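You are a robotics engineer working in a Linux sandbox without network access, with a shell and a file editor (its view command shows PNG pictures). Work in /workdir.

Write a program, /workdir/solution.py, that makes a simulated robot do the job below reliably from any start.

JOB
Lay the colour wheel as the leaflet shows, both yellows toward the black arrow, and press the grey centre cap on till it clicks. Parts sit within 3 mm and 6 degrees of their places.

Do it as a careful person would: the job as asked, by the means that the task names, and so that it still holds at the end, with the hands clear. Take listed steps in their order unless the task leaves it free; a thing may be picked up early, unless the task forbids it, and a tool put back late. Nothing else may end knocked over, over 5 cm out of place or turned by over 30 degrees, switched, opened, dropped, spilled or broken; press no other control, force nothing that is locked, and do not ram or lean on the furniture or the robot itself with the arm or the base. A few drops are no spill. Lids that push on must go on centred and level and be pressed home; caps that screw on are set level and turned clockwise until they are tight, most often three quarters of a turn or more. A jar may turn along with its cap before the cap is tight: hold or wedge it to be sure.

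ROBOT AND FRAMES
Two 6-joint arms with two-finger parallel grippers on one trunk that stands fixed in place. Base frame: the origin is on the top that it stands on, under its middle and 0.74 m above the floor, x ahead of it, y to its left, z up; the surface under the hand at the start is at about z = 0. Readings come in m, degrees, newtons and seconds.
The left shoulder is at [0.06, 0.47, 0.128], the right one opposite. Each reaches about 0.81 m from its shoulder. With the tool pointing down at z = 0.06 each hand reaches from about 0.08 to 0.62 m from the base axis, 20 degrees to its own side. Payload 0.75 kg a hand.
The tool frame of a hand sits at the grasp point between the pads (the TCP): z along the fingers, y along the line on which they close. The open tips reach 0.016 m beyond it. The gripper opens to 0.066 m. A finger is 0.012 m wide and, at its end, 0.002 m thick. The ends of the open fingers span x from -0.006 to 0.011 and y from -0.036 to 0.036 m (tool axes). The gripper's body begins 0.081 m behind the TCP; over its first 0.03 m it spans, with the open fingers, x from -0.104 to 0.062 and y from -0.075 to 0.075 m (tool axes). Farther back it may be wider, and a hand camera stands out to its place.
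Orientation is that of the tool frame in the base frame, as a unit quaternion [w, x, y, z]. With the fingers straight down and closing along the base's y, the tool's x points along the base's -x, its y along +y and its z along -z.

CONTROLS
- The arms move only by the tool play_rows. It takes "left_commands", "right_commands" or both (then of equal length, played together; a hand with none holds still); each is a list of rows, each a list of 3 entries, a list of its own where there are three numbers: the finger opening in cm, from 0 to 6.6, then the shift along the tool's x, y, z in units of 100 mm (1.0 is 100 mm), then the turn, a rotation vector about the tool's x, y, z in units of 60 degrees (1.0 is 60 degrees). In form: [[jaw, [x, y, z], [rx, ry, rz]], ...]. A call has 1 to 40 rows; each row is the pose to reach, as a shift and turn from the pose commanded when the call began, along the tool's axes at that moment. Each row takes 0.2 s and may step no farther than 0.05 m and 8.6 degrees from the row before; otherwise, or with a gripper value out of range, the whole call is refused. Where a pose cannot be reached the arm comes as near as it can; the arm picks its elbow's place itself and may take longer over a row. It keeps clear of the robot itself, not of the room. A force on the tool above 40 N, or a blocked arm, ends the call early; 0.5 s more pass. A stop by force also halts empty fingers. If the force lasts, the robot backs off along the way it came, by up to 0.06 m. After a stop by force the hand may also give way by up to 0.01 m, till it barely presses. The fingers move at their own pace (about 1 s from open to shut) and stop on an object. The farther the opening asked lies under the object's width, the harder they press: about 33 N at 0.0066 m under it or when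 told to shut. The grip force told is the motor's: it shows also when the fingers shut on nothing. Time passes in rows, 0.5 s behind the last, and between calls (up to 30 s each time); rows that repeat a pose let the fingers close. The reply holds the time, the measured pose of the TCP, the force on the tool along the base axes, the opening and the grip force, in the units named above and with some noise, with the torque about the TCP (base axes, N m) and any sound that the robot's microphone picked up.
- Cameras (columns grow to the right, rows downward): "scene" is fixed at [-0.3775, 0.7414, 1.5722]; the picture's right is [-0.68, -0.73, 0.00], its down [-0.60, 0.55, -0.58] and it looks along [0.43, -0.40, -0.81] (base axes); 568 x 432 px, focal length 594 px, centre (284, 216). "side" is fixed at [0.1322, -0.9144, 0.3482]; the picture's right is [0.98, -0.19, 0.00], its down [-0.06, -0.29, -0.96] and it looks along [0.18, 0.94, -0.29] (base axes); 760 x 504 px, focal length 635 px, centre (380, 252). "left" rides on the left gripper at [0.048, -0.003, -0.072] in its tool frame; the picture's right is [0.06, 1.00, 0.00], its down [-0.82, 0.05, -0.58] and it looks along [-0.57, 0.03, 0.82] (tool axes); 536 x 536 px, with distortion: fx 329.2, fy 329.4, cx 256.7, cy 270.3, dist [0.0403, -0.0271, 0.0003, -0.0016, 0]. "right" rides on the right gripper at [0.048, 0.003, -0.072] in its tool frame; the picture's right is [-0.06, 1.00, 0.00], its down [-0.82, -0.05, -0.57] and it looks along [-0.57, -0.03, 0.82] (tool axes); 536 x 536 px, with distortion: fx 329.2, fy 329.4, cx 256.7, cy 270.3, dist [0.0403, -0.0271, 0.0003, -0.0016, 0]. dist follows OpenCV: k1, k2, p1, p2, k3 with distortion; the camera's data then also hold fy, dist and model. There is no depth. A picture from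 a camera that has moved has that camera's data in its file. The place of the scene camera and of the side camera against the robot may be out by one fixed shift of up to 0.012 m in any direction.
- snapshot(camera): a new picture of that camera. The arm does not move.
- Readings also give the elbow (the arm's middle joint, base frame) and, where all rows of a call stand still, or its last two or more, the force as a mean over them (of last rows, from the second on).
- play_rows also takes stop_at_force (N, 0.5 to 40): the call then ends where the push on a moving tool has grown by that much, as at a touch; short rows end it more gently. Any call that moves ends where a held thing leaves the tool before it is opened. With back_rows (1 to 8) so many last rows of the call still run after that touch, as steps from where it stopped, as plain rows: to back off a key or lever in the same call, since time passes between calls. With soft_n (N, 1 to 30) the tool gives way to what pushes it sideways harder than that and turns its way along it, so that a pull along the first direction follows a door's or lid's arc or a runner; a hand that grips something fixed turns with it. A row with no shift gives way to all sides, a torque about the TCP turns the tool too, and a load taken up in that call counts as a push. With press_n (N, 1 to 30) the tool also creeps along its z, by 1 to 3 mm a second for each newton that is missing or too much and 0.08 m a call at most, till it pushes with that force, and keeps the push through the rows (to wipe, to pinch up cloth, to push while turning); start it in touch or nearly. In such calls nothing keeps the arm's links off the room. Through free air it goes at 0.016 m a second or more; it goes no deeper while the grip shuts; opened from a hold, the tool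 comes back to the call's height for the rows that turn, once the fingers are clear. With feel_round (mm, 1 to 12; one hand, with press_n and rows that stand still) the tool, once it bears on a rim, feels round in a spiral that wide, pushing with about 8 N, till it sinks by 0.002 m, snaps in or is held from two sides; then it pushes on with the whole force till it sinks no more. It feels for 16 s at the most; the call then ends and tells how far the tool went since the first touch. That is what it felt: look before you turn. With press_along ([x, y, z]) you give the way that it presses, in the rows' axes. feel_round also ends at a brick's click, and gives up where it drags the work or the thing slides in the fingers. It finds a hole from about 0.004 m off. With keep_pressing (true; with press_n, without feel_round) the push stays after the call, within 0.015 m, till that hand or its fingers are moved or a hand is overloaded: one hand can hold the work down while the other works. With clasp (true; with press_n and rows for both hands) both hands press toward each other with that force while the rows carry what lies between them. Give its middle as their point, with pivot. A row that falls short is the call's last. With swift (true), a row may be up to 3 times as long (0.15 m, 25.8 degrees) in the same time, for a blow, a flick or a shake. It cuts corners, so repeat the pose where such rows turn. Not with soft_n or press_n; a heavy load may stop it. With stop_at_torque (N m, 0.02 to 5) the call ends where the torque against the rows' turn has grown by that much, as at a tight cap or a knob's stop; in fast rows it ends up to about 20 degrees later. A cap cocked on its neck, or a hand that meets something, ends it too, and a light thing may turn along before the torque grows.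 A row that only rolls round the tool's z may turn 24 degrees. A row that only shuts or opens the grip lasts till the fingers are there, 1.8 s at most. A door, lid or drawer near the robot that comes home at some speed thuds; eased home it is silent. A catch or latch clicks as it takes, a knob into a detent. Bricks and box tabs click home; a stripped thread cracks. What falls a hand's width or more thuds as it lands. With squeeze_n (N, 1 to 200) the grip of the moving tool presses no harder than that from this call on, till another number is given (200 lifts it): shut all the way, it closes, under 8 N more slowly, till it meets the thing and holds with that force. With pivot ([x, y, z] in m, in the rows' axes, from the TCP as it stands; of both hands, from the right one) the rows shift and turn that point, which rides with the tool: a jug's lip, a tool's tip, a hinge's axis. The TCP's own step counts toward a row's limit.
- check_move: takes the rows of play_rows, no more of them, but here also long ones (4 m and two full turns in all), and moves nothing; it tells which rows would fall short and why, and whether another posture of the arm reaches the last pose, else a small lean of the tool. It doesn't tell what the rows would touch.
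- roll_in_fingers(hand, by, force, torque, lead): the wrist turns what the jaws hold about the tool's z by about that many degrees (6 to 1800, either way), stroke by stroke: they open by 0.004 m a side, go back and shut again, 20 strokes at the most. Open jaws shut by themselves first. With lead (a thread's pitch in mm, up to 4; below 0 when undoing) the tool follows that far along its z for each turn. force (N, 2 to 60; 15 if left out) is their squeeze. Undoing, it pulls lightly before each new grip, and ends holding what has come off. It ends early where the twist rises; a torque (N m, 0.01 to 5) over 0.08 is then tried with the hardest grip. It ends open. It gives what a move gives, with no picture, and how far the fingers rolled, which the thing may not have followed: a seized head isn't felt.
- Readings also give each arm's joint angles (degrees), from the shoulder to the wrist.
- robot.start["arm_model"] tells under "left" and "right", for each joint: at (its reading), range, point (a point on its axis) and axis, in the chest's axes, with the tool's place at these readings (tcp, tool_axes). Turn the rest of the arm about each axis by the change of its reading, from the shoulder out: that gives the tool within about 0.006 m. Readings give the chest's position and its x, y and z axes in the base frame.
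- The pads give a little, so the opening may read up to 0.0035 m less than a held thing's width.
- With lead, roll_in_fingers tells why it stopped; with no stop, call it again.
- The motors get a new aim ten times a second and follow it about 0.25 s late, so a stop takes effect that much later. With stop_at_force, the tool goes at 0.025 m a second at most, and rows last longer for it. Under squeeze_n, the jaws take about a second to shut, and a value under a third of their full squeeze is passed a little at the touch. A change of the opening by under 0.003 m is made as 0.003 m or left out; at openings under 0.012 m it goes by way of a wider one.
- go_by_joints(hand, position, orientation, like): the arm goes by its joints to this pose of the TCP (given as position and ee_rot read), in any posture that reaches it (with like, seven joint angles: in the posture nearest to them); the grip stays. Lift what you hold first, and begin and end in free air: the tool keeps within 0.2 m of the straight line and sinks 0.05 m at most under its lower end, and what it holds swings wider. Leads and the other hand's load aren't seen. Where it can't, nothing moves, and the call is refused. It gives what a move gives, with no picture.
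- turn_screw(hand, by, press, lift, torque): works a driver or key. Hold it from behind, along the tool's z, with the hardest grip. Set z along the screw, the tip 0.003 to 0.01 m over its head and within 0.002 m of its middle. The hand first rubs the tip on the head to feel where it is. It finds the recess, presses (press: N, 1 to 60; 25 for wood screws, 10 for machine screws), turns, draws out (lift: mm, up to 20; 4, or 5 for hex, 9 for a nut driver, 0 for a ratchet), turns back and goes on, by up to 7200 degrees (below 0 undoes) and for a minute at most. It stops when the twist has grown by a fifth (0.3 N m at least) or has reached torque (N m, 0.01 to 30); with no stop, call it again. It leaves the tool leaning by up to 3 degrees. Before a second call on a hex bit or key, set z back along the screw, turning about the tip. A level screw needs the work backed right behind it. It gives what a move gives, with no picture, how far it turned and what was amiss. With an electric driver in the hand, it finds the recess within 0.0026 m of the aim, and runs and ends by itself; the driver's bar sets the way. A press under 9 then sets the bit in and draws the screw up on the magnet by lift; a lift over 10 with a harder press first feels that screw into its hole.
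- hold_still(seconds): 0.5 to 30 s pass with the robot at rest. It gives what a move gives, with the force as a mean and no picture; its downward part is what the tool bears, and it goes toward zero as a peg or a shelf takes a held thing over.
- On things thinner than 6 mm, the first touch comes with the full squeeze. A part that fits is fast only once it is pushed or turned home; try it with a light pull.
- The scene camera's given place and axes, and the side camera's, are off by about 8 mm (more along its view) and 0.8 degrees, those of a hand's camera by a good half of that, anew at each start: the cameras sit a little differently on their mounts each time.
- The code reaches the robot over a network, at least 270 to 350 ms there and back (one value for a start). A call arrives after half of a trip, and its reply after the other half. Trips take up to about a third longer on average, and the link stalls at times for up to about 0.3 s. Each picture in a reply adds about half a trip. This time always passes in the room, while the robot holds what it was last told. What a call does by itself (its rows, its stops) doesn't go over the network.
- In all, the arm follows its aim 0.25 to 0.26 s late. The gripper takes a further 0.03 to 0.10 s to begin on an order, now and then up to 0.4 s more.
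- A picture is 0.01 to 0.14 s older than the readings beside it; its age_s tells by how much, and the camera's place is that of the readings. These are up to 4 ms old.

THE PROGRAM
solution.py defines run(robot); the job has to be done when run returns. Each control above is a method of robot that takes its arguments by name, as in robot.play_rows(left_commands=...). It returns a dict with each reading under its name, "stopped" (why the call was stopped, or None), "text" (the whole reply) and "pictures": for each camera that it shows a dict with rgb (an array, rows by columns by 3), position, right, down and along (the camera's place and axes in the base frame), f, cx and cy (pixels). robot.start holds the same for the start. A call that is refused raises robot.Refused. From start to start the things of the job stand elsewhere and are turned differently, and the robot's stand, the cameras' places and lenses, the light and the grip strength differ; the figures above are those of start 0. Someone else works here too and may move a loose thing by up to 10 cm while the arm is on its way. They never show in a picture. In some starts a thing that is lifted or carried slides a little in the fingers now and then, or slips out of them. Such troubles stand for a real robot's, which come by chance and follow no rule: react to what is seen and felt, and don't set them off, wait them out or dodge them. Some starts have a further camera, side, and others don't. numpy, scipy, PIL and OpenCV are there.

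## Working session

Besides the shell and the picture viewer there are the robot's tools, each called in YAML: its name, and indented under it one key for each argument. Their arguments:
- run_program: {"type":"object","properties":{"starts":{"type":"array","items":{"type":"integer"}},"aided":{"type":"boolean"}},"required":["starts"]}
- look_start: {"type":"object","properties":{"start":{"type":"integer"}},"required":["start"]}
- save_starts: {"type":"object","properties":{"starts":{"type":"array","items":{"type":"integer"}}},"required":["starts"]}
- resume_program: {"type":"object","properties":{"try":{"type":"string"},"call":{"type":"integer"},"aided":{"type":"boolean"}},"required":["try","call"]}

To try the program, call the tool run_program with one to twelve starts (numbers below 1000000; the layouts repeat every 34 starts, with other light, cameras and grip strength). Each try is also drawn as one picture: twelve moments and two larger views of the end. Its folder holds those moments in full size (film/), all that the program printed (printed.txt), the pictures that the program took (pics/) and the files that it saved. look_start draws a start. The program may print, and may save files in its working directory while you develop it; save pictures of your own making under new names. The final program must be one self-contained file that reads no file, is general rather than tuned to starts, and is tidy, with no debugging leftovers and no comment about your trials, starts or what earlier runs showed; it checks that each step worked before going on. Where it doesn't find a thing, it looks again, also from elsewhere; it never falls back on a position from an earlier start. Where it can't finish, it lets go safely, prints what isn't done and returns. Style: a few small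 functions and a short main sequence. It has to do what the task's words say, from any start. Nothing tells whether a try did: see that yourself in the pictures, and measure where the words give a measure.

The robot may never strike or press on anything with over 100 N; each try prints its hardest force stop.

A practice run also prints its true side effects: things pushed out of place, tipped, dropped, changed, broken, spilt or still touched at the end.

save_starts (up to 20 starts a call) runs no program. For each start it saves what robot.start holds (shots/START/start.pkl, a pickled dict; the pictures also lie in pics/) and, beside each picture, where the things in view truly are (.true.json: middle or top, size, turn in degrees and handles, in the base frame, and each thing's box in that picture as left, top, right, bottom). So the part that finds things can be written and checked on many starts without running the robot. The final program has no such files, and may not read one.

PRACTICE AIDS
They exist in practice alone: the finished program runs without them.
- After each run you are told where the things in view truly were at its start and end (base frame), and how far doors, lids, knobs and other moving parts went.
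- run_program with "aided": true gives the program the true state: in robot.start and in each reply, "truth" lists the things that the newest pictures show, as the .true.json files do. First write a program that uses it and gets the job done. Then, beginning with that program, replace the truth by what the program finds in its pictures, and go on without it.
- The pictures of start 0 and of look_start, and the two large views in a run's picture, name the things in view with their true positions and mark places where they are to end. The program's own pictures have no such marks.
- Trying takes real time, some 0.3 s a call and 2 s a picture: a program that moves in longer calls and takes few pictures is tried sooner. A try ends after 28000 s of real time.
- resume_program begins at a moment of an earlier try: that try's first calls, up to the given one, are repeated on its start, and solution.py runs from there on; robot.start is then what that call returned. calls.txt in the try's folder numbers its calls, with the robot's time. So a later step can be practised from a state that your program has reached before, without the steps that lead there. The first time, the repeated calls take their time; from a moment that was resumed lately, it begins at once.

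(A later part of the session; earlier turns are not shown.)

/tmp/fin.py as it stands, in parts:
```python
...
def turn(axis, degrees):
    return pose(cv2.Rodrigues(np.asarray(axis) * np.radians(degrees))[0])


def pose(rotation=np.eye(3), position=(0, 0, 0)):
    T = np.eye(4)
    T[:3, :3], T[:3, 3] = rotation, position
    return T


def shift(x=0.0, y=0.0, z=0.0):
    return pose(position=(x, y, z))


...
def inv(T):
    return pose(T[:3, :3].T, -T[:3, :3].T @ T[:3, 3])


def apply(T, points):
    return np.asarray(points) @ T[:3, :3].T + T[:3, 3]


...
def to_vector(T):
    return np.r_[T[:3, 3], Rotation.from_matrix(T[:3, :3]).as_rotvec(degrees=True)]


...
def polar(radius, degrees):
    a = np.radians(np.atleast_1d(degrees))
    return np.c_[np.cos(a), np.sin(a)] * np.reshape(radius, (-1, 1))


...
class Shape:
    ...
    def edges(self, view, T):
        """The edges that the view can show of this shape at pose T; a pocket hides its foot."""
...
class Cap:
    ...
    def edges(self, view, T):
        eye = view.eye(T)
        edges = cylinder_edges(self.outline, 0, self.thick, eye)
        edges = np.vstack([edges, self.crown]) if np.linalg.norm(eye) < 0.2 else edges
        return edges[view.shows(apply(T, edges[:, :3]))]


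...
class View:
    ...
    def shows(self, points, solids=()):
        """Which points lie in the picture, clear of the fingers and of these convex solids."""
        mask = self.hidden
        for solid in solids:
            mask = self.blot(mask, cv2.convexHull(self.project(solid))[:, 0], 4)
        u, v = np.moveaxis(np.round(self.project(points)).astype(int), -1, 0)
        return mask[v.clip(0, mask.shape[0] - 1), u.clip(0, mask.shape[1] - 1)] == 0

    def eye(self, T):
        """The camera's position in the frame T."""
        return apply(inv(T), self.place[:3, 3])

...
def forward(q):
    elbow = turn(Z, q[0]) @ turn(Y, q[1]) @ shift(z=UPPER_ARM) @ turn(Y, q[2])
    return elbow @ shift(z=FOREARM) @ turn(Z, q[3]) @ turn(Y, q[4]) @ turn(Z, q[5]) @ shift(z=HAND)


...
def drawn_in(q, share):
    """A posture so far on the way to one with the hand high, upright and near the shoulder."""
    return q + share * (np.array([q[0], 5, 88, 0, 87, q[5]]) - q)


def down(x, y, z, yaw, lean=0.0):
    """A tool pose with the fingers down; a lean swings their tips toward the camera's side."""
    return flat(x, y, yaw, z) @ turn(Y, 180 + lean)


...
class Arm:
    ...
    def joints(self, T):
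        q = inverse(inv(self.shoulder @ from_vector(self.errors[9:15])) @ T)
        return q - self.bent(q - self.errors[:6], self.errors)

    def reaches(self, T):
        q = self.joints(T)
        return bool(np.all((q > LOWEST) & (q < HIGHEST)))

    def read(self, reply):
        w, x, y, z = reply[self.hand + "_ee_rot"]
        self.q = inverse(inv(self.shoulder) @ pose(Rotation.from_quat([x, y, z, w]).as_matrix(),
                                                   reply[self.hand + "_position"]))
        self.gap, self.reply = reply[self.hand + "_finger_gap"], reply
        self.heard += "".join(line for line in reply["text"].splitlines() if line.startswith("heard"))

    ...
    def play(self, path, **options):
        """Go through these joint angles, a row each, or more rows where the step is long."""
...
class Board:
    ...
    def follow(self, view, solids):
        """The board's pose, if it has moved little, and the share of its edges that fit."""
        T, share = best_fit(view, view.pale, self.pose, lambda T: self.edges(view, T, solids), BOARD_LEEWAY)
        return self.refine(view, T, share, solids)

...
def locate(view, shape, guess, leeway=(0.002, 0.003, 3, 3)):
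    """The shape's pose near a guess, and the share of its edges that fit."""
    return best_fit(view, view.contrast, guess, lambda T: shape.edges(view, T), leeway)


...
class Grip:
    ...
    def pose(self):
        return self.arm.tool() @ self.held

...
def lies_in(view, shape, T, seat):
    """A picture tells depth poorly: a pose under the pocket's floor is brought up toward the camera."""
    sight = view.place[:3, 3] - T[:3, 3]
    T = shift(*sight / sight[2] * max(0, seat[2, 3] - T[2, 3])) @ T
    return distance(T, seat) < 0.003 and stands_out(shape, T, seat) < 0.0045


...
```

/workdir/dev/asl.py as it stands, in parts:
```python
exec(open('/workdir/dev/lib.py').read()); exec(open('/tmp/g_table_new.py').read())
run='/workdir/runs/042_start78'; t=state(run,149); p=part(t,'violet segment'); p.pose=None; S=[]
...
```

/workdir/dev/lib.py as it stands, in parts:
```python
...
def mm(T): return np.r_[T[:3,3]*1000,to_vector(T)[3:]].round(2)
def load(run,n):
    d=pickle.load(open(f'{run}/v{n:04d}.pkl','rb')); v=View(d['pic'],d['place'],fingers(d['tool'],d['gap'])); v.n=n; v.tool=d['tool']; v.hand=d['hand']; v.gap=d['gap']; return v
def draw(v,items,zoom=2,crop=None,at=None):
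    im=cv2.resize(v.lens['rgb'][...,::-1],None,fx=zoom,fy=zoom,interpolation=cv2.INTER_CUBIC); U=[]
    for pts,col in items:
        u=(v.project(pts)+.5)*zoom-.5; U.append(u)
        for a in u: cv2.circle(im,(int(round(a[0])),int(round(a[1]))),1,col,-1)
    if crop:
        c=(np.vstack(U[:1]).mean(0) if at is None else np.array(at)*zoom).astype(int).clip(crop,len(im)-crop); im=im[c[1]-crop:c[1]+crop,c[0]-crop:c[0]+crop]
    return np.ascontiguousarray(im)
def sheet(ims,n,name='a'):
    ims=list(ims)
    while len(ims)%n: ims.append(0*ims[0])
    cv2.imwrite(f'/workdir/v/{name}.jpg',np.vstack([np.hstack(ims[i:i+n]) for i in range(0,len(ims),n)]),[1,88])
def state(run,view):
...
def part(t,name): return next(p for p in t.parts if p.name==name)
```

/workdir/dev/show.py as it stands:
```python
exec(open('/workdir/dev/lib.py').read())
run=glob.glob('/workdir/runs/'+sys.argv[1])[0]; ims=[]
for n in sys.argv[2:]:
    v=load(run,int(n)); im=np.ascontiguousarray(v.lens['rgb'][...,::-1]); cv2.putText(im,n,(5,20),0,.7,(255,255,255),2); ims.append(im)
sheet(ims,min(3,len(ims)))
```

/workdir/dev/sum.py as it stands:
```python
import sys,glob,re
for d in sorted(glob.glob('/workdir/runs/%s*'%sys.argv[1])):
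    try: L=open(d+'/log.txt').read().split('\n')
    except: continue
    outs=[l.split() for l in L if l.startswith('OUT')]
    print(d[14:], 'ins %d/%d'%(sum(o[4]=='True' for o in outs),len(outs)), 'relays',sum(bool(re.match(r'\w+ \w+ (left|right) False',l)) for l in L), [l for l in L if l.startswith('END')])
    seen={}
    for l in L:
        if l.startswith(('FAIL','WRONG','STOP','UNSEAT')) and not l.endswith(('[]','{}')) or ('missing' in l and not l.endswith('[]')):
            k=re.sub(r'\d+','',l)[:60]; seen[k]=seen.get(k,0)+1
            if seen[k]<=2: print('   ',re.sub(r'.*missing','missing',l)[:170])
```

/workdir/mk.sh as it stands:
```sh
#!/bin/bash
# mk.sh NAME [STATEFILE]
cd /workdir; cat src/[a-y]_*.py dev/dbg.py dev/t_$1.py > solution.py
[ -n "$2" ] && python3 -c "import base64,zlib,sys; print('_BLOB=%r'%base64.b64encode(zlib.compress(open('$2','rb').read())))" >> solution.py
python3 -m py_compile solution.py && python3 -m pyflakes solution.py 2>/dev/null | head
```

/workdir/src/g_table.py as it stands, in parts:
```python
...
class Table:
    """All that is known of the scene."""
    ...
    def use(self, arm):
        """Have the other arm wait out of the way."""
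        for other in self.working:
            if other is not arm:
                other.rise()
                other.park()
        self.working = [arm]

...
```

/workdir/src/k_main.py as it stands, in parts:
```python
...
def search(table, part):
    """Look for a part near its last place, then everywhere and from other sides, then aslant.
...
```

resume_program:
  try: "040_start78"
  call: 581

```text
start 78: the program ran to its end; ended at 3148 s after 718 calls; force stops 0; side effects: none; picture: runs/043_start78/film.png
truly, at the start (base frame, m): colour wheel board middle [0.39, 0.0, 0.019], turned -90.0 degrees; yellow kite middle [0.419, 0.267, 0.014], turned -109.0 degrees; red kite middle [0.29, 0.317, 0.014], turned -98.0 degrees; blue kite middle [0.094, 0.305, 0.014], turned 76.0 degrees; orange triangle middle [0.387, -0.19, 0.014], turned 12.0 degrees; violet triangle middle [0.346, -0.467, 0.014], turned 1.0 degrees; green triangle middle [0.506, -0.299, 0.014], turned -67.0 degrees; yellow segment middle [0.194, -0.138, 0.014], turned 30.0 degrees; amber segment middle [0.55, 0.305, 0.014], turned -157.0 degrees; orange segment middle [0.371, -0.374, 0.014], turned 23.0 degrees; scarlet segment middle [0.15, 0.08, 0.014], turned 39.0 degrees; red segment middle [0.442, 0.389, 0.014], turned -100.0 degrees; magenta segment middle [0.281, -0.293, 0.014], turned 85.0 degrees; violet segment middle [0.182, 0.26, 0.014], turned -38.0 degrees; indigo segment middle [0.506, -0.444, 0.014], turned 106.0 degrees; blue segment middle [0.557, 0.218, 0.014], turned -98.0 degrees
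truly, at the end (base frame, m): colour wheel board middle [0.391, 0.002, 0.019], turned -90.0 degrees; yellow kite middle [0.429, 0.002, 0.03], turned -90.0 degrees; red kite middle [0.372, -0.031, 0.03], turned 150.0 degrees; blue kite middle [0.372, 0.035, 0.03], turned 30.0 degrees; orange triangle middle [0.421, -0.048, 0.03], turned -150.0 degrees; violet triangle middle [0.334, 0.003, 0.03], turned 90.0 degrees; green triangle middle [0.42, 0.052, 0.03], turned -30.0 degrees; yellow segment middle [0.488, 0.002, 0.03], turned -90.0 degrees; amber segment middle [0.476, -0.046, 0.03], turned -120.0 degrees; orange segment middle [0.44, -0.081, 0.03], turned -151.0 degrees; scarlet segment middle [0.392, -0.094, 0.03], turned 179.0 degrees; red segment middle [0.343, -0.081, 0.03], turned 150.0 degrees; magenta segment middle [0.307, -0.047, 0.03], turned 120.0 degrees; violet segment middle [0.295, 0.003, 0.03], turned 90.0 degrees; indigo segment middle [0.308, 0.051, 0.03], turned 60.0 degrees; blue segment middle [0.4, 0.006, 0.043], turned 43.0 degrees
The violet segment needs another try: dropped
The violet segment needs another try: it is not where it was
violet segment laid 2
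The indigo segment needs another try: dropped
indigo segment laid 1
The blue segment needs another try: dropped
The blue segment needs another try: it is not where it was
GIVEUP the blue segment was not found
```

```bash
cd /workdir; grep "^search\|^FAIL\|^DROP\|^[a-z]* segment\|seen\|gap" runs/043_start78/log.txt | grep -v False$ | cut -c1-120; L=runs/043_start78/log.txt; a=$(grep "^FAIL violet.*not where" $L | grep -o ") [0-9]*" | tr -d ') '); b=$(grep "^FAIL blue.*not where" $L | grep -o ") [0-9]*" | tr -d ') '); python3 dev/show.py 043_start78 $((a-1)) $((b-1)) $b
```

```text
violet segment left True [  0. 180.   0.] [ -63.   51.   55.    1.   76. -151.]
  seen 147 [ 0.42  0.26 -2.27  0.13 -0.12 -0.2 ] abs [180.03 253.48   1.01]
  gap 0.0115 23.3 [ 0.37 -0.28  0.97 -0.13  0.23 -0.16]
DROP violet segment [  14.1   -48.88   -6.     -0.     -0.   -180.  ] 149
FAIL violet segment Stopped('dropped') 149 ['', '']
search violet segment right 20 172 [346.48 -28.45  22.66   2.41  -0.2   76.66]
violet segment right True [  0. 180.   0.] [ 64.  50.  55.   2.  71. -28.]
FAIL violet segment Setback('it is not where it was') 174 ['', '']
search violet segment left 20 211 [350.96 -34.55  24.16   5.68  -9.01  75.63]
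violet segment right True [-180.    0.    0.] [ 63.  49.  57.   2.  70. 152.]
  seen 212 [  8.94   6.19   9.18   5.65 -11.12   0.79] abs [346.57 -25.96  34.63]
  gap 0.0115 23.0 [ 0.73 -0.17  1.25 -0.13 -0.09 -0.1 ]
indigo segment right True [171.48 -45.95  11.99] [  66.   55.   47.   -3.   68. -144.]
  seen 218 [ 0.35  0.09 -3.06  0.33  0.18 -0.25] abs [ 506.95 -447.6     0.95]
  gap 0.0118 23.3 [ 0.48 -1.85 -0.43 -0.27  0.12 -0.02]
DROP indigo segment [ -0.4  -13.61  -6.     0.     0.   150.  ] 220
FAIL indigo segment Stopped('dropped') 220 ['', '']
search aslant [355.64  -0.81  33.37  25.78  23.02  82.9 ]
indigo segment right True [147.88 -85.38  20.78] [  70.   56.   46.  -13.   69. -107.]
  seen 291 [-0.02  0.51  0.62  0.64  0.51 -0.28] abs [355.53  -0.82  34.17]
  gap 0.0118 23.0 [ 0.8  -1.13  1.41 -0.27 -0.11 -0.11]
blue segment left True [166.3   68.88  -0.  ] [-54.  43.  69.   1.  70.  52.]
  seen 297 [-0.95 -2.02  2.14 -0.09  0.12  0.4 ] abs [552.88 214.77   0.76]
  gap 0.0118 23.4 [-0.42  1.47 -1.19  0.23  0.01 -0.18]
DROP blue segment [-22.44 -15.47  -6.     0.     0.   120.  ] 299
FAIL blue segment Stopped('dropped') 299 ['', '']
search aslant [380.62  12.74  35.02  33.86   8.37  26.06]
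blue segment right True [-174.71  -23.    -24.55] [  65.   59.   41.   -4.   61. -160.]
FAIL blue segment Setback('it is not where it was') 371 ['', '']
```

View /workdir/v/a.jpg

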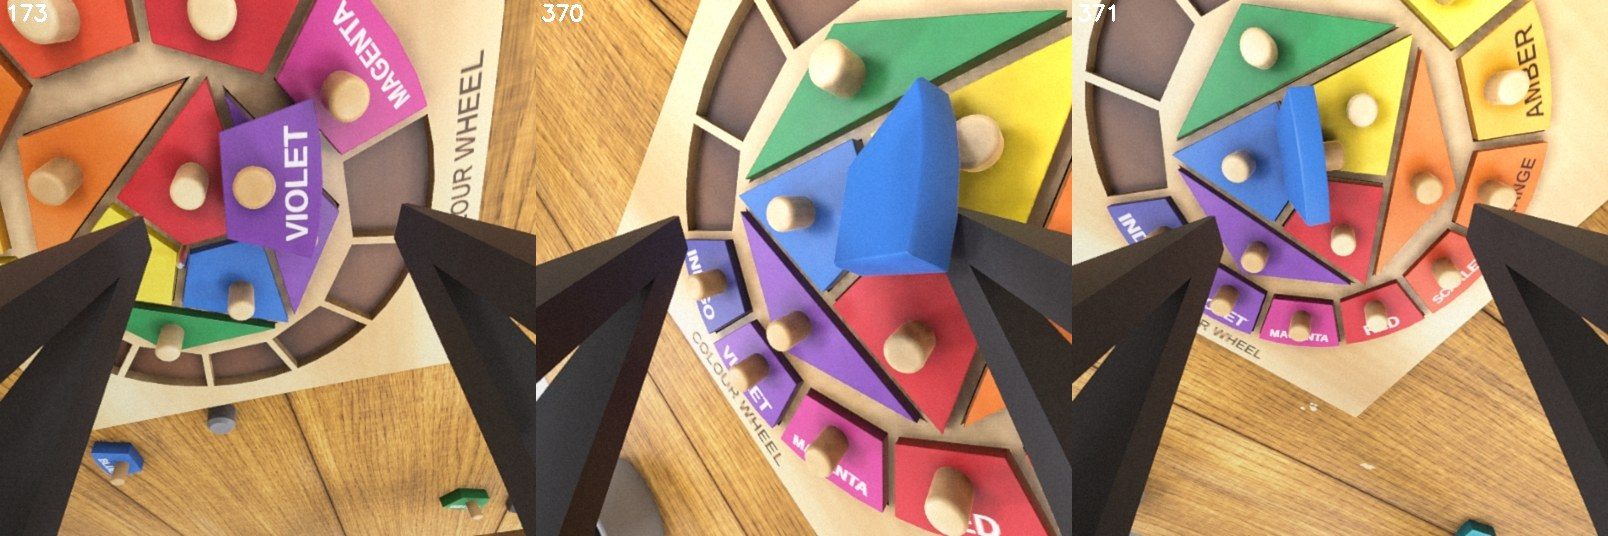

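```bash
cd /workdir; ./mk.sh full
```

```text
(no output)
```

run_program:
  starts: [80,81,82,83,1207,5321,77013,430022]

```text
start 80: the program ran to its end; ended at 1478 s after 685 calls; force stops 0; side effects: none; picture: runs/044_start80/film.png
truly, at the start (base frame, m): colour wheel board middle [0.412, 0.117, 0.019], turned -88.0 degrees; yellow kite middle [0.486, 0.375, 0.014], turned -69.0 degrees; red kite middle [0.529, 0.504, 0.014], turned -136.0 degrees; blue kite middle [0.3, 0.382, 0.014], turned 95.0 degrees; orange triangle middle [0.561, -0.194, 0.014], turned 21.0 degrees; violet triangle middle [0.389, -0.12, 0.014], turned -109.0 degrees; green triangle middle [0.361, -0.307, 0.014], turned -86.0 degrees; yellow segment middle [0.195, 0.051, 0.014], turned -175.0 degrees; amber segment middle [0.217, 0.156, 0.014], turned 103.0 degrees; orange segment middle [0.586, -0.298, 0.014], turned 11.0 degrees; scarlet segment middle [0.266, 0.31, 0.014], turned 9.0 degrees; red segment middle [0.144, 0.249, 0.014], turned 51.0 degrees; magenta segment middle [0.269, -0.221, 0.014], turned -167.0 degrees; violet segment middle [0.347, 0.455, 0.014], turned -12.0 degrees; indigo segment middle [0.075, -0.058, 0.014], turned 173.0 degrees; blue segment middle [0.526, 0.59, 0.014], turned 166.0 degrees
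truly, at the end (base frame, m): colour wheel board middle [0.412, 0.118, 0.019], turned -88.0 degrees; yellow kite middle [0.45, 0.119, 0.03], turned -87.0 degrees; red kite middle [0.395, 0.084, 0.03], turned 152.0 degrees; blue kite middle [0.392, 0.149, 0.03], turned 32.0 degrees; orange triangle middle [0.443, 0.07, 0.03], turned -148.0 degrees; violet triangle middle [0.355, 0.114, 0.03], turned 92.0 degrees; green triangle middle [0.439, 0.169, 0.03], turned -28.0 degrees; yellow segment middle [0.509, 0.121, 0.03], turned -88.0 degrees; amber segment middle [0.498, 0.07, 0.033], turned -118.0 degrees; orange segment middle [0.463, 0.036, 0.03], turned -147.0 degrees; scarlet segment middle [0.416, 0.02, 0.03], turned -178.0 degrees; red segment middle [0.367, 0.031, 0.03], turned 152.0 degrees; magenta segment middle [0.331, 0.066, 0.03], turned 123.0 degrees; violet segment middle [0.316, 0.113, 0.03], turned 92.0 degrees; indigo segment middle [0.075, -0.058, 0.014], turned 173.0 degrees; blue segment middle [0.526, 0.59, 0.014], turned 166.0 degrees
The violet triangle needs another try: it is not where it was
The indigo segment needs another try: out of reach
The indigo segment needs another try: out of reach
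The indigo segment needs another try: out of reach
The indigo segment needs another try: out of reach
The indigo segment needs another try: out of reach
The indigo segment needs another try: out of reach
The indigo segment needs another try: out of reach
The indigo segment needs another try: out of reach
The indigo segment needs another try: out of reach
The indigo segment needs another try: out of reach
The indigo segment needs another try: out of reach
The indigo segment needs another try: out of reach
Stopped: the indigo segment could not be seated. Not done: indigo segment, blue segment, teal segment, green segment, lime segment, grey cap

start 81: the program ran to its end; ended at 1907 s after 863 calls; force stops 0; side effects: none; picture: runs/044_start81/film.png
truly, at the start (base frame, m): colour wheel board middle [0.39, 0.0, 0.019], turned -90.0 degrees; yellow kite middle [0.145, 0.153, 0.014], turned 131.0 degrees; red kite middle [0.576, 0.304, 0.014], turned -106.0 degrees; blue kite middle [0.431, 0.241, 0.014], turned -114.0 degrees; orange triangle middle [0.62, -0.269, 0.014], turned 178.0 degrees; violet triangle middle [0.166, -0.175, 0.014], turned 102.0 degrees; green triangle middle [0.332, -0.316, 0.014], turned -163.0 degrees; yellow segment middle [0.517, -0.203, 0.014], turned -54.0 degrees; amber segment middle [0.39, 0.436, 0.014], turned -115.0 degrees; orange segment middle [0.212, -0.418, 0.014], turned -156.0 degrees; scarlet segment middle [0.565, 0.391, 0.014], turned -23.0 degrees; red segment middle [0.144, 0.033, 0.014], turned -31.0 degrees; magenta segment middle [0.366, -0.198, 0.014], turned -30.0 degrees; violet segment middle [0.332, 0.222, 0.014], turned -79.0 degrees; indigo segment middle [0.352, -0.437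, 0.014], turned 35.0 degrees; blue segment middle [0.2, 0.259, 0.014], turned -54.0 degrees
truly, at the end (base frame, m): colour wheel board middle [0.39, 0.0, 0.019], turned -90.0 degrees; yellow kite middle [0.428, 0.0, 0.03], turned -90.0 degrees; red kite middle [0.371, -0.033, 0.03], turned 150.0 degrees; blue kite middle [0.371, 0.032, 0.03], turned 30.0 degrees; orange triangle middle [0.419, -0.05, 0.03], turned -150.0 degrees; violet triangle middle [0.332, 0.0, 0.03], turned 90.0 degrees; green triangle middle [0.42, 0.048, 0.03], turned -30.0 degrees; yellow segment middle [0.487, -0.001, 0.03], turned -90.0 degrees; amber segment middle [0.474, -0.048, 0.03], turned -120.0 degrees; orange segment middle [0.439, -0.084, 0.03], turned -150.0 degrees; scarlet segment middle [0.39, -0.096, 0.03], turned 179.0 degrees; red segment middle [0.341, -0.084, 0.03], turned 150.0 degrees; magenta segment middle [0.307, -0.048, 0.03], turned 120.0 degrees; violet segment middle [0.293, -0.001, 0.03], turned 90.0 degrees; indigo segment middle [0.306, 0.049, 0.03], turned 60.0 degrees; blue segment middle [0.341, 0.083, 0.03], turned 30.0 degrees
The red segment needs another try: the fingers missed it

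start 82: the program ran to its end; ended at 1610 s after 726 calls; force stops 0; side effects: none; picture: runs/044_start82/film.png
truly, at the start (base frame, m): colour wheel board middle [0.372, -0.015, 0.019], turned -85.0 degrees; yellow kite middle [0.406, 0.319, 0.014], turned 29.0 degrees; red kite middle [0.45, 0.446, 0.014], turned 44.0 degrees; blue kite middle [0.133, 0.093, 0.014], turned 1.0 degrees; orange triangle middle [0.494, -0.233, 0.014], turned -35.0 degrees; violet triangle middle [0.293, -0.229, 0.014], turned -165.0 degrees; green triangle middle [0.48, -0.455, 0.014], turned 11.0 degrees; yellow segment middle [0.547, -0.34, 0.014], turned -68.0 degrees; amber segment middle [0.236, 0.292, 0.014], turned -77.0 degrees; orange segment middle [0.17, -0.179, 0.014], turned 110.0 degrees; scarlet segment middle [0.515, 0.299, 0.014], turned -134.0 degrees; red segment middle [0.142, -0.049, 0.014], turned 105.0 degrees; magenta segment middle [0.272, -0.473, 0.014], turned 83.0 degrees; violet segment middle [0.342, 0.23, 0.014], turned 99.0 degrees; indigo segment middle [0.383, -0.331, 0.014], turned -6.0 degrees; blue segment middle [0.346, 0.505, 0.014], turned -104.0 degrees
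truly, at the end (base frame, m): colour wheel board middle [0.37, -0.017, 0.019], turned -85.0 degrees; yellow kite middle [0.408, -0.014, 0.03], turned -86.0 degrees; red kite middle [0.354, -0.051, 0.03], turned 155.0 degrees; blue kite middle [0.35, 0.014, 0.03], turned 35.0 degrees; orange triangle middle [0.403, -0.065, 0.03], turned -146.0 degrees; violet triangle middle [0.313, -0.02, 0.03], turned 94.0 degrees; green triangle middle [0.394, 0.035, 0.03], turned -25.0 degrees; yellow segment middle [0.467, -0.009, 0.03], turned -85.0 degrees; amber segment middle [0.458, -0.058, 0.03], turned -115.0 degrees; orange segment middle [0.426, -0.096, 0.03], turned -145.0 degrees; scarlet segment middle [0.378, -0.113, 0.03], turned -174.0 degrees; red segment middle [0.328, -0.104, 0.03], turned 155.0 degrees; magenta segment middle [0.291, -0.071, 0.03], turned 124.0 degrees; violet segment middle [0.274, -0.025, 0.03], turned 93.0 degrees; indigo segment middle [0.283, 0.025, 0.03], turned 65.0 degrees; blue segment middle [0.316, 0.063, 0.03], turned 35.0 degrees

start 83: the program ran to its end; ended at 1823 s after 800 calls; force stops 0; side effects: none; picture: runs/044_start83/film.png
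truly, at the start (base frame, m): colour wheel board middle [0.414, -0.075, 0.019], turned -94.0 degrees; yellow kite middle [0.464, 0.222, 0.014], turned -66.0 degrees; red kite middle [0.124, 0.347, 0.014], turned 86.0 degrees; blue kite middle [0.06, 0.14, 0.014], turned -144.0 degrees; orange triangle middle [0.245, -0.329, 0.014], turned 100.0 degrees; violet triangle middle [0.595, -0.308, 0.014], turned 26.0 degrees; green triangle middle [0.221, -0.462, 0.014], turned 56.0 degrees; yellow segment middle [0.415, -0.548, 0.014], turned -158.0 degrees; amber segment middle [0.401, 0.118, 0.014], turned 160.0 degrees; orange segment middle [0.168, -0.208, 0.014], turned -94.0 degrees; scarlet segment middle [0.449, 0.305, 0.014], turned 170.0 degrees; red segment middle [0.296, 0.222, 0.014], turned 86.0 degrees; magenta segment middle [0.077, -0.204, 0.014], turned 64.0 degrees; violet segment middle [0.252, 0.428, 0.014], turned -42.0 degrees; indigo segment middle [0.564, -0.416, 0.014], turned -143.0 degrees; blue segment middle [0.155, -0.029, 0.014], turned -5.0 degrees
truly, at the end (base frame, m): colour wheel board middle [0.413, -0.075, 0.019], turned -94.0 degrees; yellow kite middle [0.452, -0.078, 0.03], turned -94.0 degrees; red kite middle [0.393, -0.106, 0.03], turned 146.0 degrees; blue kite middle [0.397, -0.042, 0.03], turned 26.0 degrees; orange triangle middle [0.439, -0.128, 0.03], turned -154.0 degrees; violet triangle middle [0.357, -0.07, 0.03], turned 86.0 degrees; green triangle middle [0.446, -0.027, 0.03], turned -34.0 degrees; yellow segment middle [0.51, -0.082, 0.03], turned -94.0 degrees; amber segment middle [0.494, -0.129, 0.03], turned -123.0 degrees; orange segment middle [0.456, -0.162, 0.03], turned -154.0 degrees; scarlet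 segment middle [0.407, -0.172, 0.03], turned 175.0 degrees; red segment middle [0.359, -0.155, 0.03], turned 146.0 degrees; magenta segment middle [0.327, -0.118, 0.03], turned 116.0 degrees; violet segment middle [0.317, -0.069, 0.03], turned 86.0 degrees; indigo segment middle [0.333, -0.02, 0.03], turned 56.0 degrees; blue segment middle [0.371, 0.011, 0.03], turned 26.0 degrees

start 1207: the program ran to its end; ended at 1594 s after 733 calls; force stops 0; side effects: none; picture: runs/044_start1207/film.png
truly, at the start (base frame, m): colour wheel board middle [0.28, 0.003, 0.019], turned 86.0 degrees; yellow kite middle [0.39, 0.361, 0.014], turned -14.0 degrees; red kite middle [0.248, 0.486, 0.014], turned 67.0 degrees; blue kite middle [0.612, 0.259, 0.014], turned 61.0 degrees; orange triangle middle [0.486, -0.144, 0.014], turned -60.0 degrees; violet triangle middle [0.538, -0.351, 0.014], turned -95.0 degrees; green triangle middle [0.369, -0.32, 0.014], turned -81.0 degrees; yellow segment middle [0.373, -0.198, 0.014], turned 74.0 degrees; amber segment middle [0.227, 0.218, 0.014], turned -52.0 degrees; orange segment middle [0.106, -0.32, 0.014], turned 76.0 degrees; scarlet segment middle [0.267, 0.357, 0.014], turned 48.0 degrees; red segment middle [0.369, 0.444, 0.014], turned -161.0 degrees; magenta segment middle [0.273, -0.254, 0.014], turned 37.0 degrees; violet segment middle [0.373, 0.209, 0.014], turned -156.0 degrees; indigo segment middle [0.236, -0.338, 0.014], turned -142.0 degrees; blue segment middle [0.507, 0.029, 0.014], turned -158.0 degrees
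truly, at the end (base frame, m): colour wheel board middle [0.281, 0.004, 0.019], turned 86.0 degrees; yellow kite middle [0.244, 0.007, 0.03], turned 86.0 degrees; red kite middle [0.301, 0.035, 0.03], turned -34.0 degrees; blue kite middle [0.298, -0.029, 0.03], turned -154.0 degrees; orange triangle middle [0.255, 0.056, 0.03], turned 26.0 degrees; violet triangle middle [0.339, 0.001, 0.03], turned -94.0 degrees; green triangle middle [0.249, -0.043, 0.03], turned 146.0 degrees; yellow segment middle [0.185, 0.01, 0.03], turned 87.0 degrees; amber segment middle [0.2, 0.058, 0.03], turned 57.0 degrees; orange segment middle [0.238, 0.091, 0.03], turned 27.0 degrees; scarlet segment middle [0.287, 0.101, 0.03], turned -4.0 degrees; red segment middle [0.334, 0.085, 0.03], turned -34.0 degrees; magenta segment middle [0.367, 0.048, 0.03], turned -64.0 degrees; violet segment middle [0.377, -0.002, 0.03], turned -94.0 degrees; indigo segment middle [0.362, -0.049, 0.03], turned -124.0 degrees; blue segment middle [0.324, -0.082, 0.03], turned -154.0 degrees

start 5321: the program ran to its end; ended at 1643 s after 748 calls; force stops 0; side effects: none; picture: runs/044_start5321/film.png
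truly, at the start (base frame, m): colour wheel board middle [0.28, 0.003, 0.019], turned 86.0 degrees; yellow kite middle [0.39, 0.361, 0.014], turned -14.0 degrees; red kite middle [0.248, 0.486, 0.014], turned 67.0 degrees; blue kite middle [0.612, 0.259, 0.014], turned 61.0 degrees; orange triangle middle [0.486, -0.144, 0.014], turned -60.0 degrees; violet triangle middle [0.538, -0.351, 0.014], turned -95.0 degrees; green triangle middle [0.369, -0.32, 0.014], turned -81.0 degrees; yellow segment middle [0.373, -0.198, 0.014], turned 74.0 degrees; amber segment middle [0.227, 0.218, 0.014], turned -52.0 degrees; orange segment middle [0.106, -0.32, 0.014], turned 76.0 degrees; scarlet segment middle [0.267, 0.357, 0.014], turned 48.0 degrees; red segment middle [0.369, 0.444, 0.014], turned -161.0 degrees; magenta segment middle [0.273, -0.254, 0.014], turned 37.0 degrees; violet segment middle [0.373, 0.209, 0.014], turned -156.0 degrees; indigo segment middle [0.236, -0.338, 0.014], turned -142.0 degrees; blue segment middle [0.507, 0.029, 0.014], turned -158.0 degrees
truly, at the end (base frame, m): colour wheel board middle [0.28, 0.003, 0.019], turned 86.0 degrees; yellow kite middle [0.243, 0.006, 0.03], turned 86.0 degrees; red kite middle [0.3, 0.035, 0.03], turned -34.0 degrees; blue kite middle [0.297, -0.031, 0.03], turned -154.0 degrees; orange triangle middle [0.254, 0.055, 0.03], turned 26.0 degrees; violet triangle middle [0.338, -0.001, 0.03], turned -94.0 degrees; green triangle middle [0.248, -0.044, 0.03], turned 146.0 degrees; yellow segment middle [0.183, 0.01, 0.03], turned 87.0 degrees; amber segment middle [0.2, 0.056, 0.03], turned 57.0 degrees; orange segment middle [0.238, 0.091, 0.03], turned 26.0 degrees; scarlet segment middle [0.286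, 0.099, 0.03], turned -4.0 degrees; red segment middle [0.334, 0.083, 0.03], turned -34.0 degrees; magenta segment middle [0.367, 0.046, 0.03], turned -64.0 degrees; violet segment middle [0.376, -0.002, 0.03], turned -94.0 degrees; indigo segment middle [0.361, -0.05, 0.03], turned -124.0 degrees; blue segment middle [0.323, -0.084, 0.03], turned -154.0 degrees

start 77013: the program ran to its end; ended at 1704 s after 782 calls; force stops 0; side effects: none; picture: runs/044_start77013/film.png
truly, at the start (base frame, m): colour wheel board middle [0.414, 0.093, 0.019], turned -88.0 degrees; yellow kite middle [0.322, 0.406, 0.014], turned -102.0 degrees; red kite middle [0.421, 0.38, 0.014], turned 2.0 degrees; blue kite middle [0.178, 0.319, 0.014], turned 8.0 degrees; orange triangle middle [0.398, -0.422, 0.014], turned 170.0 degrees; violet triangle middle [0.592, -0.29, 0.014], turned 118.0 degrees; green triangle middle [0.416, -0.306, 0.014], turned -62.0 degrees; yellow segment middle [0.123, 0.097, 0.014], turned 168.0 degrees; amber segment middle [0.515, 0.433, 0.014], turned -62.0 degrees; orange segment middle [0.065, -0.146, 0.014], turned -155.0 degrees; scarlet segment middle [0.213, 0.543, 0.014], turned -162.0 degrees; red segment middle [0.19, 0.218, 0.014], turned 125.0 degrees; magenta segment middle [0.31, -0.194, 0.014], turned 90.0 degrees; violet segment middle [0.47, 0.29, 0.014], turned 158.0 degrees; indigo segment middle [0.194, -0.275, 0.014], turned -157.0 degrees; blue segment middle [0.312, 0.516, 0.014], turned -113.0 degrees
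truly, at the end (base frame, m): colour wheel board middle [0.414, 0.093, 0.019], turned -88.0 degrees; yellow kite middle [0.452, 0.094, 0.03], turned -88.0 degrees; red kite middle [0.397, 0.06, 0.03], turned 152.0 degrees; blue kite middle [0.394, 0.124, 0.03], turned 32.0 degrees; orange triangle middle [0.445, 0.044, 0.03], turned -148.0 degrees; violet triangle middle [0.357, 0.091, 0.03], turned 91.0 degrees; green triangle middle [0.442, 0.144, 0.03], turned -28.0 degrees; yellow segment middle [0.511, 0.095, 0.03], turned -89.0 degrees; amber segment middle [0.499, 0.047, 0.03], turned -119.0 degrees; orange segment middle [0.465, 0.011, 0.03], turned -148.0 degrees; scarlet segment middle [0.418, -0.004, 0.03], turned -178.0 degrees; red segment middle [0.368, 0.008, 0.03], turned 152.0 degrees; magenta segment middle [0.332, 0.043, 0.03], turned 122.0 degrees; violet segment middle [0.318, 0.09, 0.03], turned 90.0 degrees; indigo segment middle [0.329, 0.139, 0.03], turned 62.0 degrees; blue segment middle [0.364, 0.175, 0.03], turned 31.0 degrees
The yellow segment needs another try: it is not where it was

start 430022: the program ran to its end; ended at 1715 s after 774 calls; force stops 0; side effects: none; picture: runs/044_start430022/film.png
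truly, at the start (base frame, m): colour wheel board middle [0.402, -0.05, 0.019], turned -86.0 degrees; yellow kite middle [0.335, 0.258, 0.014], turned -177.0 degrees; red kite middle [0.64, 0.309, 0.014], turned -85.0 degrees; blue kite middle [0.35, 0.165, 0.014], turned 95.0 degrees; orange triangle middle [0.489, -0.243, 0.014], turned 0.0 degrees; violet triangle middle [0.593, -0.335, 0.014], turned 172.0 degrees; green triangle middle [0.464, -0.478, 0.014], turned -105.0 degrees; yellow segment middle [0.329, -0.256, 0.014], turned -78.0 degrees; amber segment middle [0.527, 0.304, 0.014], turned -35.0 degrees; orange segment middle [0.344, -0.43, 0.014], turned 5.0 degrees; scarlet segment middle [0.215, 0.258, 0.014], turned 7.0 degrees; red segment middle [0.552, 0.189, 0.014], turned 162.0 degrees; magenta segment middle [0.248, -0.291, 0.014], turned -65.0 degrees; violet segment middle [0.429, 0.288, 0.014], turned -114.0 degrees; indigo segment middle [0.078, -0.091, 0.014], turned 127.0 degrees; blue segment middle [0.129, 0.143, 0.014], turned -59.0 degrees
truly, at the end (base frame, m): colour wheel board middle [0.399, -0.051, 0.019], turned -86.0 degrees; yellow kite middle [0.438, -0.048, 0.03], turned -86.0 degrees; red kite middle [0.383, -0.085, 0.03], turned 154.0 degrees; blue kite middle [0.379, -0.019, 0.03], turned 34.0 degrees; orange triangle middle [0.432, -0.098, 0.03], turned -146.0 degrees; violet triangle middle [0.342, -0.054, 0.03], turned 94.0 degrees; green triangle middle [0.424, 0.001, 0.03], turned -26.0 degrees; yellow segment middle [0.496, -0.043, 0.03], turned -85.0 degrees; amber segment middle [0.487, -0.092, 0.03], turned -116.0 degrees; orange segment middle [0.455, -0.13, 0.03], turned -146.0 degrees; scarlet segment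 middle [0.407, -0.147, 0.03], turned -176.0 degrees; red segment middle [0.358, -0.138, 0.03], turned 155.0 degrees; magenta segment middle [0.32, -0.105, 0.03], turned 124.0 degrees; violet segment middle [0.303, -0.058, 0.03], turned 95.0 degrees; indigo segment middle [0.312, -0.009, 0.03], turned 65.0 degrees; blue segment middle [0.345, 0.03, 0.03], turned 34.0 degrees
```

```bash
cd /workdir; L=runs/044_start80/log.txt; grep "^indigo segment\|^STOP" $L | head -8 | sed 's/out of reach, approached as far as the arm can//; s/STOP out of reach//' | cut -c1-260; grep -c STOP $L; grep STOP $L | sed 's/.*as the arm can//' | cut -c1-90 | sort | uniq -c; grep -B3 -m2 "^STOP" $L | cut -c1-100; echo; sed -n '/== state.*amber segment/,/RESULT.*amber/p' $L | cut -c1-110; grep "      amber segment" $L | head -8;  python3 dev/sum.py 044 | grep -v "FAIL\|STOP" | cut -c1-100
```

```text
indigo segment left True [  0. 180.   0.] [ -49.   30.   90.    2.   59. -114.]
 ["left hand : row 1 (row 1: the arm would meet the robot's body; short by 0.008 m and 1.0 degrees)"] [-89.36  46.62  52.55   1.31  78.83  94.2 ] [-89.12  47.88  52.88   1.4   76.51  95.19]
 ["left hand : row 1 (row 1: the arm would meet the robot's body; short by 0.031 m and 0.0 degrees)"] [-89.33  46.6   51.86   1.31  79.65  94.35] [-89.21  16.64  76.8    0.32  84.57  94.47]
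 ["left hand : row 1 (row 1: the arm would meet the robot's body; short by 0.031 m and 0.0 degrees)"] [-89.34  46.44  51.51   1.3   79.93  94.35] [-89.21  16.61  76.62   0.32  84.7   94.48]
 ["left hand : row 1 (row 1: the arm would meet the robot's body; short by 0.03 m and 0.0 degrees)"] [-89.3   46.24  51.47   1.06  80.18  94.55] [-89.16  16.58  76.53   0.24  84.72  94.69]
 ["left hand : row 1 (row 1: the arm would meet the robot's body; short by 0.03 m and 0.0 degrees)"] [-89.29  46.16  51.03   1.4   80.57  94.63] [-89.16  16.51  76.55   0.35  84.85  94.76]
 ["left hand : row 1 (row 1: the arm would meet the robot's body; short by 0.029 m and 0.0 degrees)"] [-89.31  46.07  51.11   1.41  80.8   94.62] [-89.14  16.51  76.37   0.31  84.99  94.81]
 ["left hand : row 1 (row 1: the arm would meet the robot's body; short by 0.03 m and 0.0 degrees)"] [-89.17  46.01  50.76   1.41  81.33  94.89] [-89.04  16.46  76.47   0.35  85.07  95.01]
13
      1 : row 1 (row 1: the arm would meet the robot's body; short by 0.008 m and 1.0 degrees)"] [
      1 : row 1 (row 1: the arm would meet the robot's body; short by 0.029 m and 0.0 degrees)"] [
      3 : row 1 (row 1: the arm would meet the robot's body; short by 0.03 m and 0.0 degrees)"] [-
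      2 : row 1 (row 1: the arm would meet the robot's body; short by 0.031 m and 0.0 degrees)"] [
      1 : row 1 (row 1: the arm would meet the robot's body; short by 0.032 m and 0.0 degrees)"] [
      1 : row 1 (row 1: the arm would meet the robot's body; short by 0.033 m and 0.0 degrees)"] [
      1 : row 1 (row 1: the arm would meet the robot's body; short by 0.034 m and 0.0 degrees)"] [
      1 : row 1 (row 1: the arm would meet the robot's body; short by 0.035 m and 0.0 degrees)"] [
      1 : row 1 (row 1: the arm would meet the robot's body; short by 0.036 m and 0.0 degrees)"] [
      1 : row 1 (row 1: the arm would meet the robot's body; short by 0.037 m and 0.0 degrees)"] [
== state 620 indigo segment
indigo segment left True [  0. 180.   0.] [ -49.   30.   90.    2.   59. -114.]
  seen 162 [-0.85  1.87  3.09 -0.06 -0.1  -0.83] abs [ 68.59 -54.93   0.92]
STOP out of reach ["left hand out of reach, approached as far as the arm can: row 1 (row 1: the arm 
FAIL indigo segment Stopped('out of reach') 163 ['', '']
STOP out of reach ["left hand out of reach, approached as far as the arm can: row 1 (row 1: the arm 

== state 424 amber segment
amber segment left True [-123.13 -123.13   -8.61] [-44.  58.  42.   4.  72. 161.]
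  seen 120 [ 0.29  0.08  1.59 -0.27 -0.18 -0.34] abs [216.59 153.69   2.5 ]
  gap 0.0116 25.0 [ 0.21  0.09  0.7   0.13  0.02 -0.25]
   held 121 [ 0.21 -0.26 -0.4  -1.15 -0.14  0.05] 0.96
   held 122 [ 0.04  0.06  0.2  -0.24 -0.13  0.03] 0.85
   board [-0.29  0.74 -0.03 -0.08 -0.13  0.02] 0.86
   part in seat [ 2.53  0.31 50.88  0.02 -0.26 -0.04]
  try 0 corner heading 158 9
   held 123 [ 0.04 -0.23 -0.23 -0.31 -0.07  0.14] 0.78
   board [ 0.17 -0.35  0.12 -0.07 -0.08 -0.  ] 0.72
   part in seat [ 1.83  3.93 30.36  6.95 -5.99 -0.12]
    low [-2.74 -0.5  11.6  -0.13  9.07 -0.01]
    dip [-3.97 -0.63  3.77 -0.17  9.22  0.02] 0
    push [-1.41 -0.47  1.35 -0.23  8.96 -0.06]
    level [-1.1  -0.18  2.91 -0.08  0.29  0.06] [-1.7, 1.9, 4.7]
   held 124 [-0.08  4.07  0.54 13.49  0.02 -0.84] 0.74
   board [-0.12  0.01  0.54 -0.3   0.03 -0.01] 0.65
   part in seat [ 0.46  6.28  3.76 13.93 -0.17 -0.74]
OUT amber segment 0 False [ 0.46  6.28  3.76 13.93 -0.17 -0.74]
  try 1 corner heading -127 9
   held 125 [ 0.06 -0.56  0.22 -2.56 -0.12 -0.21] 0.83
   board [-0.03  0.3   0.08 -0.1   0.01  0.02] 0.84
   part in seat [-1.45  2.8  27.77  4.26  5.13 -0.37]
    low [-3.48 -0.11  5.88 -0.28  8.76  0.11]
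    dip [-3.58 -0.06  3.75 -0.09  8.93  0.02] 0
    push [ 0.53  0.68  1.74 -0.08  8.68  0.05]
    level [ 1.35  1.38  2.18 -0.12 -0.   -0.2 ] [6.0, -6.2, 8.1]
   held 126 [ 0.42 -0.29  1.09  1.7  -0.12 -0.1 ] 0.60
   board [ 0.17 -0.02  0.14 -0.1   0.06 -0.04] 0.68
   part in seat [ 1.81  0.82  3.4   1.58 -0.21 -0.31]
OUT amber segment 1 True [ 1.81  0.82  3.4   1.58 -0.21 -0.31]
   board [-0.2  -0.32 -0.25 -0.    0.03 -0.01] 0.82
RESULT 127 amber segment [ 0.85  0.04  2.25 -0.04  1.54  0.21] 0.61 3.0
044_start1207 ins 18/19 relays 2 ['END 1593.4 734 908 123 241']
044_start430022 ins 18/20 relays 5 ['END 1715.1 775 953 129 241']
044_start5321 ins 18/20 relays 2 ['END 1642.7 749 933 130 241']
044_start77013 ins 18/18 relays 6 ['END 1703.5 783 947 141 241']
044_start80 ins 13/16 relays 4 ['END 1477.7 686 850 132 241']
044_start81 ins 19/22 relays 4 ['END 1906.4 864 1043 142 242']
044_start82 ins 18/18 relays 4 ['END 1609.7 727 911 137 241']
044_start83 ins 18/18 relays 6 ['END 1822.8 801 969 133 241']
```

```bash
cd /workdir; cat > dev/amb.py <<'E'
exec(open('/workdir/dev/lib.py').read())
run='/workdir/runs/044_start80'; ims=[]
for n in range(126,162):
    t=state(run,n); p=part(t,'amber segment'); v=load(run,n); seat=t.board.pose@p.seat
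    if v.shows(apply(seat,p.shape.top[:,:3])).mean()<.85: continue
    T,sh=t.board.follow(v,[]); seat=T@p.seat
    f,s=locate(v,p.shape,seat); g,s2=max((locate(v,p.shape,seat@shift(z=.003)@turn(a,8)) for a in (X,-X,Y,-Y)),key=lambda r:r[1])
    print(n,round(float(np.linalg.norm(v.eye(seat))),2),mm(inv(seat)@f).round(1),round(s,2),lies_in(v,p.shape,f,seat),'|',mm(inv(seat)@g).round(1),round(s2,2),lies_in(v,p.shape,g,seat))
    if len(ims)<2: ims.append(draw(v,[(apply(f,p.shape.edges(v,f)[:,:3]),(0,255,0))],3,250))
ims.append(cv2.resize(cv2.imread(sorted(glob.glob(run+'/film/*'))[-1]),(657,500))[:,157:]); sheet(ims,3)
E
python3 dev/amb.py; grep -h "^      [a-z]* segment" runs/0{35,36,37,38,40,44}*/log.txt | awk '{print $(NF-2)}' | sort -n | awk '{a[NR]=$1} END{print "seg check shares",NR,a[1],a[int(NR*.005)],a[int(NR*.01)],a[int(NR*.05)],a[int(NR*.5)]}'
```

```text
127 0.14 [ 0.9  0.   2.2 -0.   1.6  0.2] 0.63 True | [ 1.6  2.1  1.  11.6 -0.  -0.2] 0.6 False
132 0.16 [-0.9  0.1 -2.2  3.9  0.9 -0. ] 0.46 True | [-1.   2.2  2.1 -0.5  8.   0.1] 0.59 False
133 0.14 [ 0.1 -0.  -1.   1.2 -0.3  0.2] 0.34 True | [ 0.2  1.7  5.7 -7.5  0.1 -0.2] 0.43 False
135 0.13 [ 1.2  0.4  0.4  3.1 -0.6  0.2] 0.54 True | [ 0.7  1.7  8.  -0.6  8.1  0.5] 0.62 False
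137 0.15 [0.5 0.3 0.3 0.8 0.3 0.5] 0.35 True | [ 0.9  2.8  2.   8.7  0.7 -0.4] 0.6 False
seg check shares 2988 0.51 0.59 0.63 0.72 0.87
```

View /workdir/v/a.jpg

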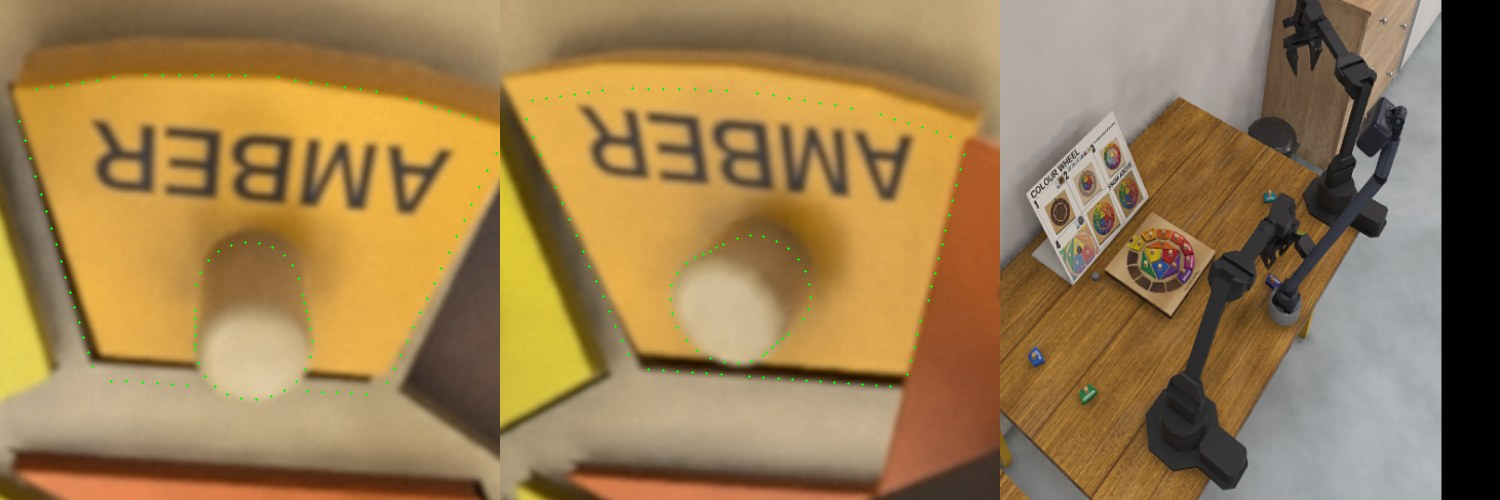

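```bash
cd /workdir; cat > dev/t_probe.py <<'E'

def run(robot):
    t=Table(robot); arm=t.arms[0]; t.use(arm); out=[]; rs=np.arange(0.2,0.02,-0.005)
    for z,head,leans in ((0.012,-39,(0,16,30,-16,-30)),(0.012,40,(0,24)),(0.07,0,(0,24,-24)),(0.2,0,(0,))):
      for lean in leans:
        for yaw in range(0,360,45):
            Ts=[down(*polar(r,head)[0],z,head+yaw,lean) for r in rs]
            T=down(*polar(.22,head)[0],max(z,.1),head+yaw,lean)
            if not arm.reaches(T): continue
            try: arm.play([drawn_in(arm.q,.3),arm.joints(T),arm.joints(T)])
            except Stopped: continue
            base=arm.shoulder@forward(arm.command)
            rows=[to_vector(inv(base)@U) for U in Ts]
            r=robot.check_move(left_commands=[[6.6,(v[:3]*10).tolist(),(v[3:]/60).tolist()] for v in rows])
            out.append((z,head,lean,yaw,Ts,r['text'] if isinstance(r,dict) else r))
    _pk.dump(out,open('probe.pkl','wb'))
E
./mk.sh probe; cat > dev/pr.py <<'E'
exec(open('/workdir/dev/lib.py').read())
import re
O=pickle.load(open(sorted(glob.glob('/workdir/runs/*/probe.pkl'))[-1],'rb')); R={}; B=[]
for z,head,lean,yaw,Ts,txt in O:
    m=re.search(r'\(row (\d+): ([^;]*)',txt)
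    body=bool(m and 'body' in m[2]); T=Ts[int(m[1])-1] if m else Ts[-1]
    R.setdefault((z,head,lean),[]).append('%d:%d%s'%(yaw,1000*np.hypot(*T[:2,3]),'' if body else '*'))
    if body: B.append((z,head,lean,yaw,T))
for k in R: print(k,*R[k])
pickle.dump(B,open('/tmp/B.pkl','wb'))
E
```

```text
(no output)
```

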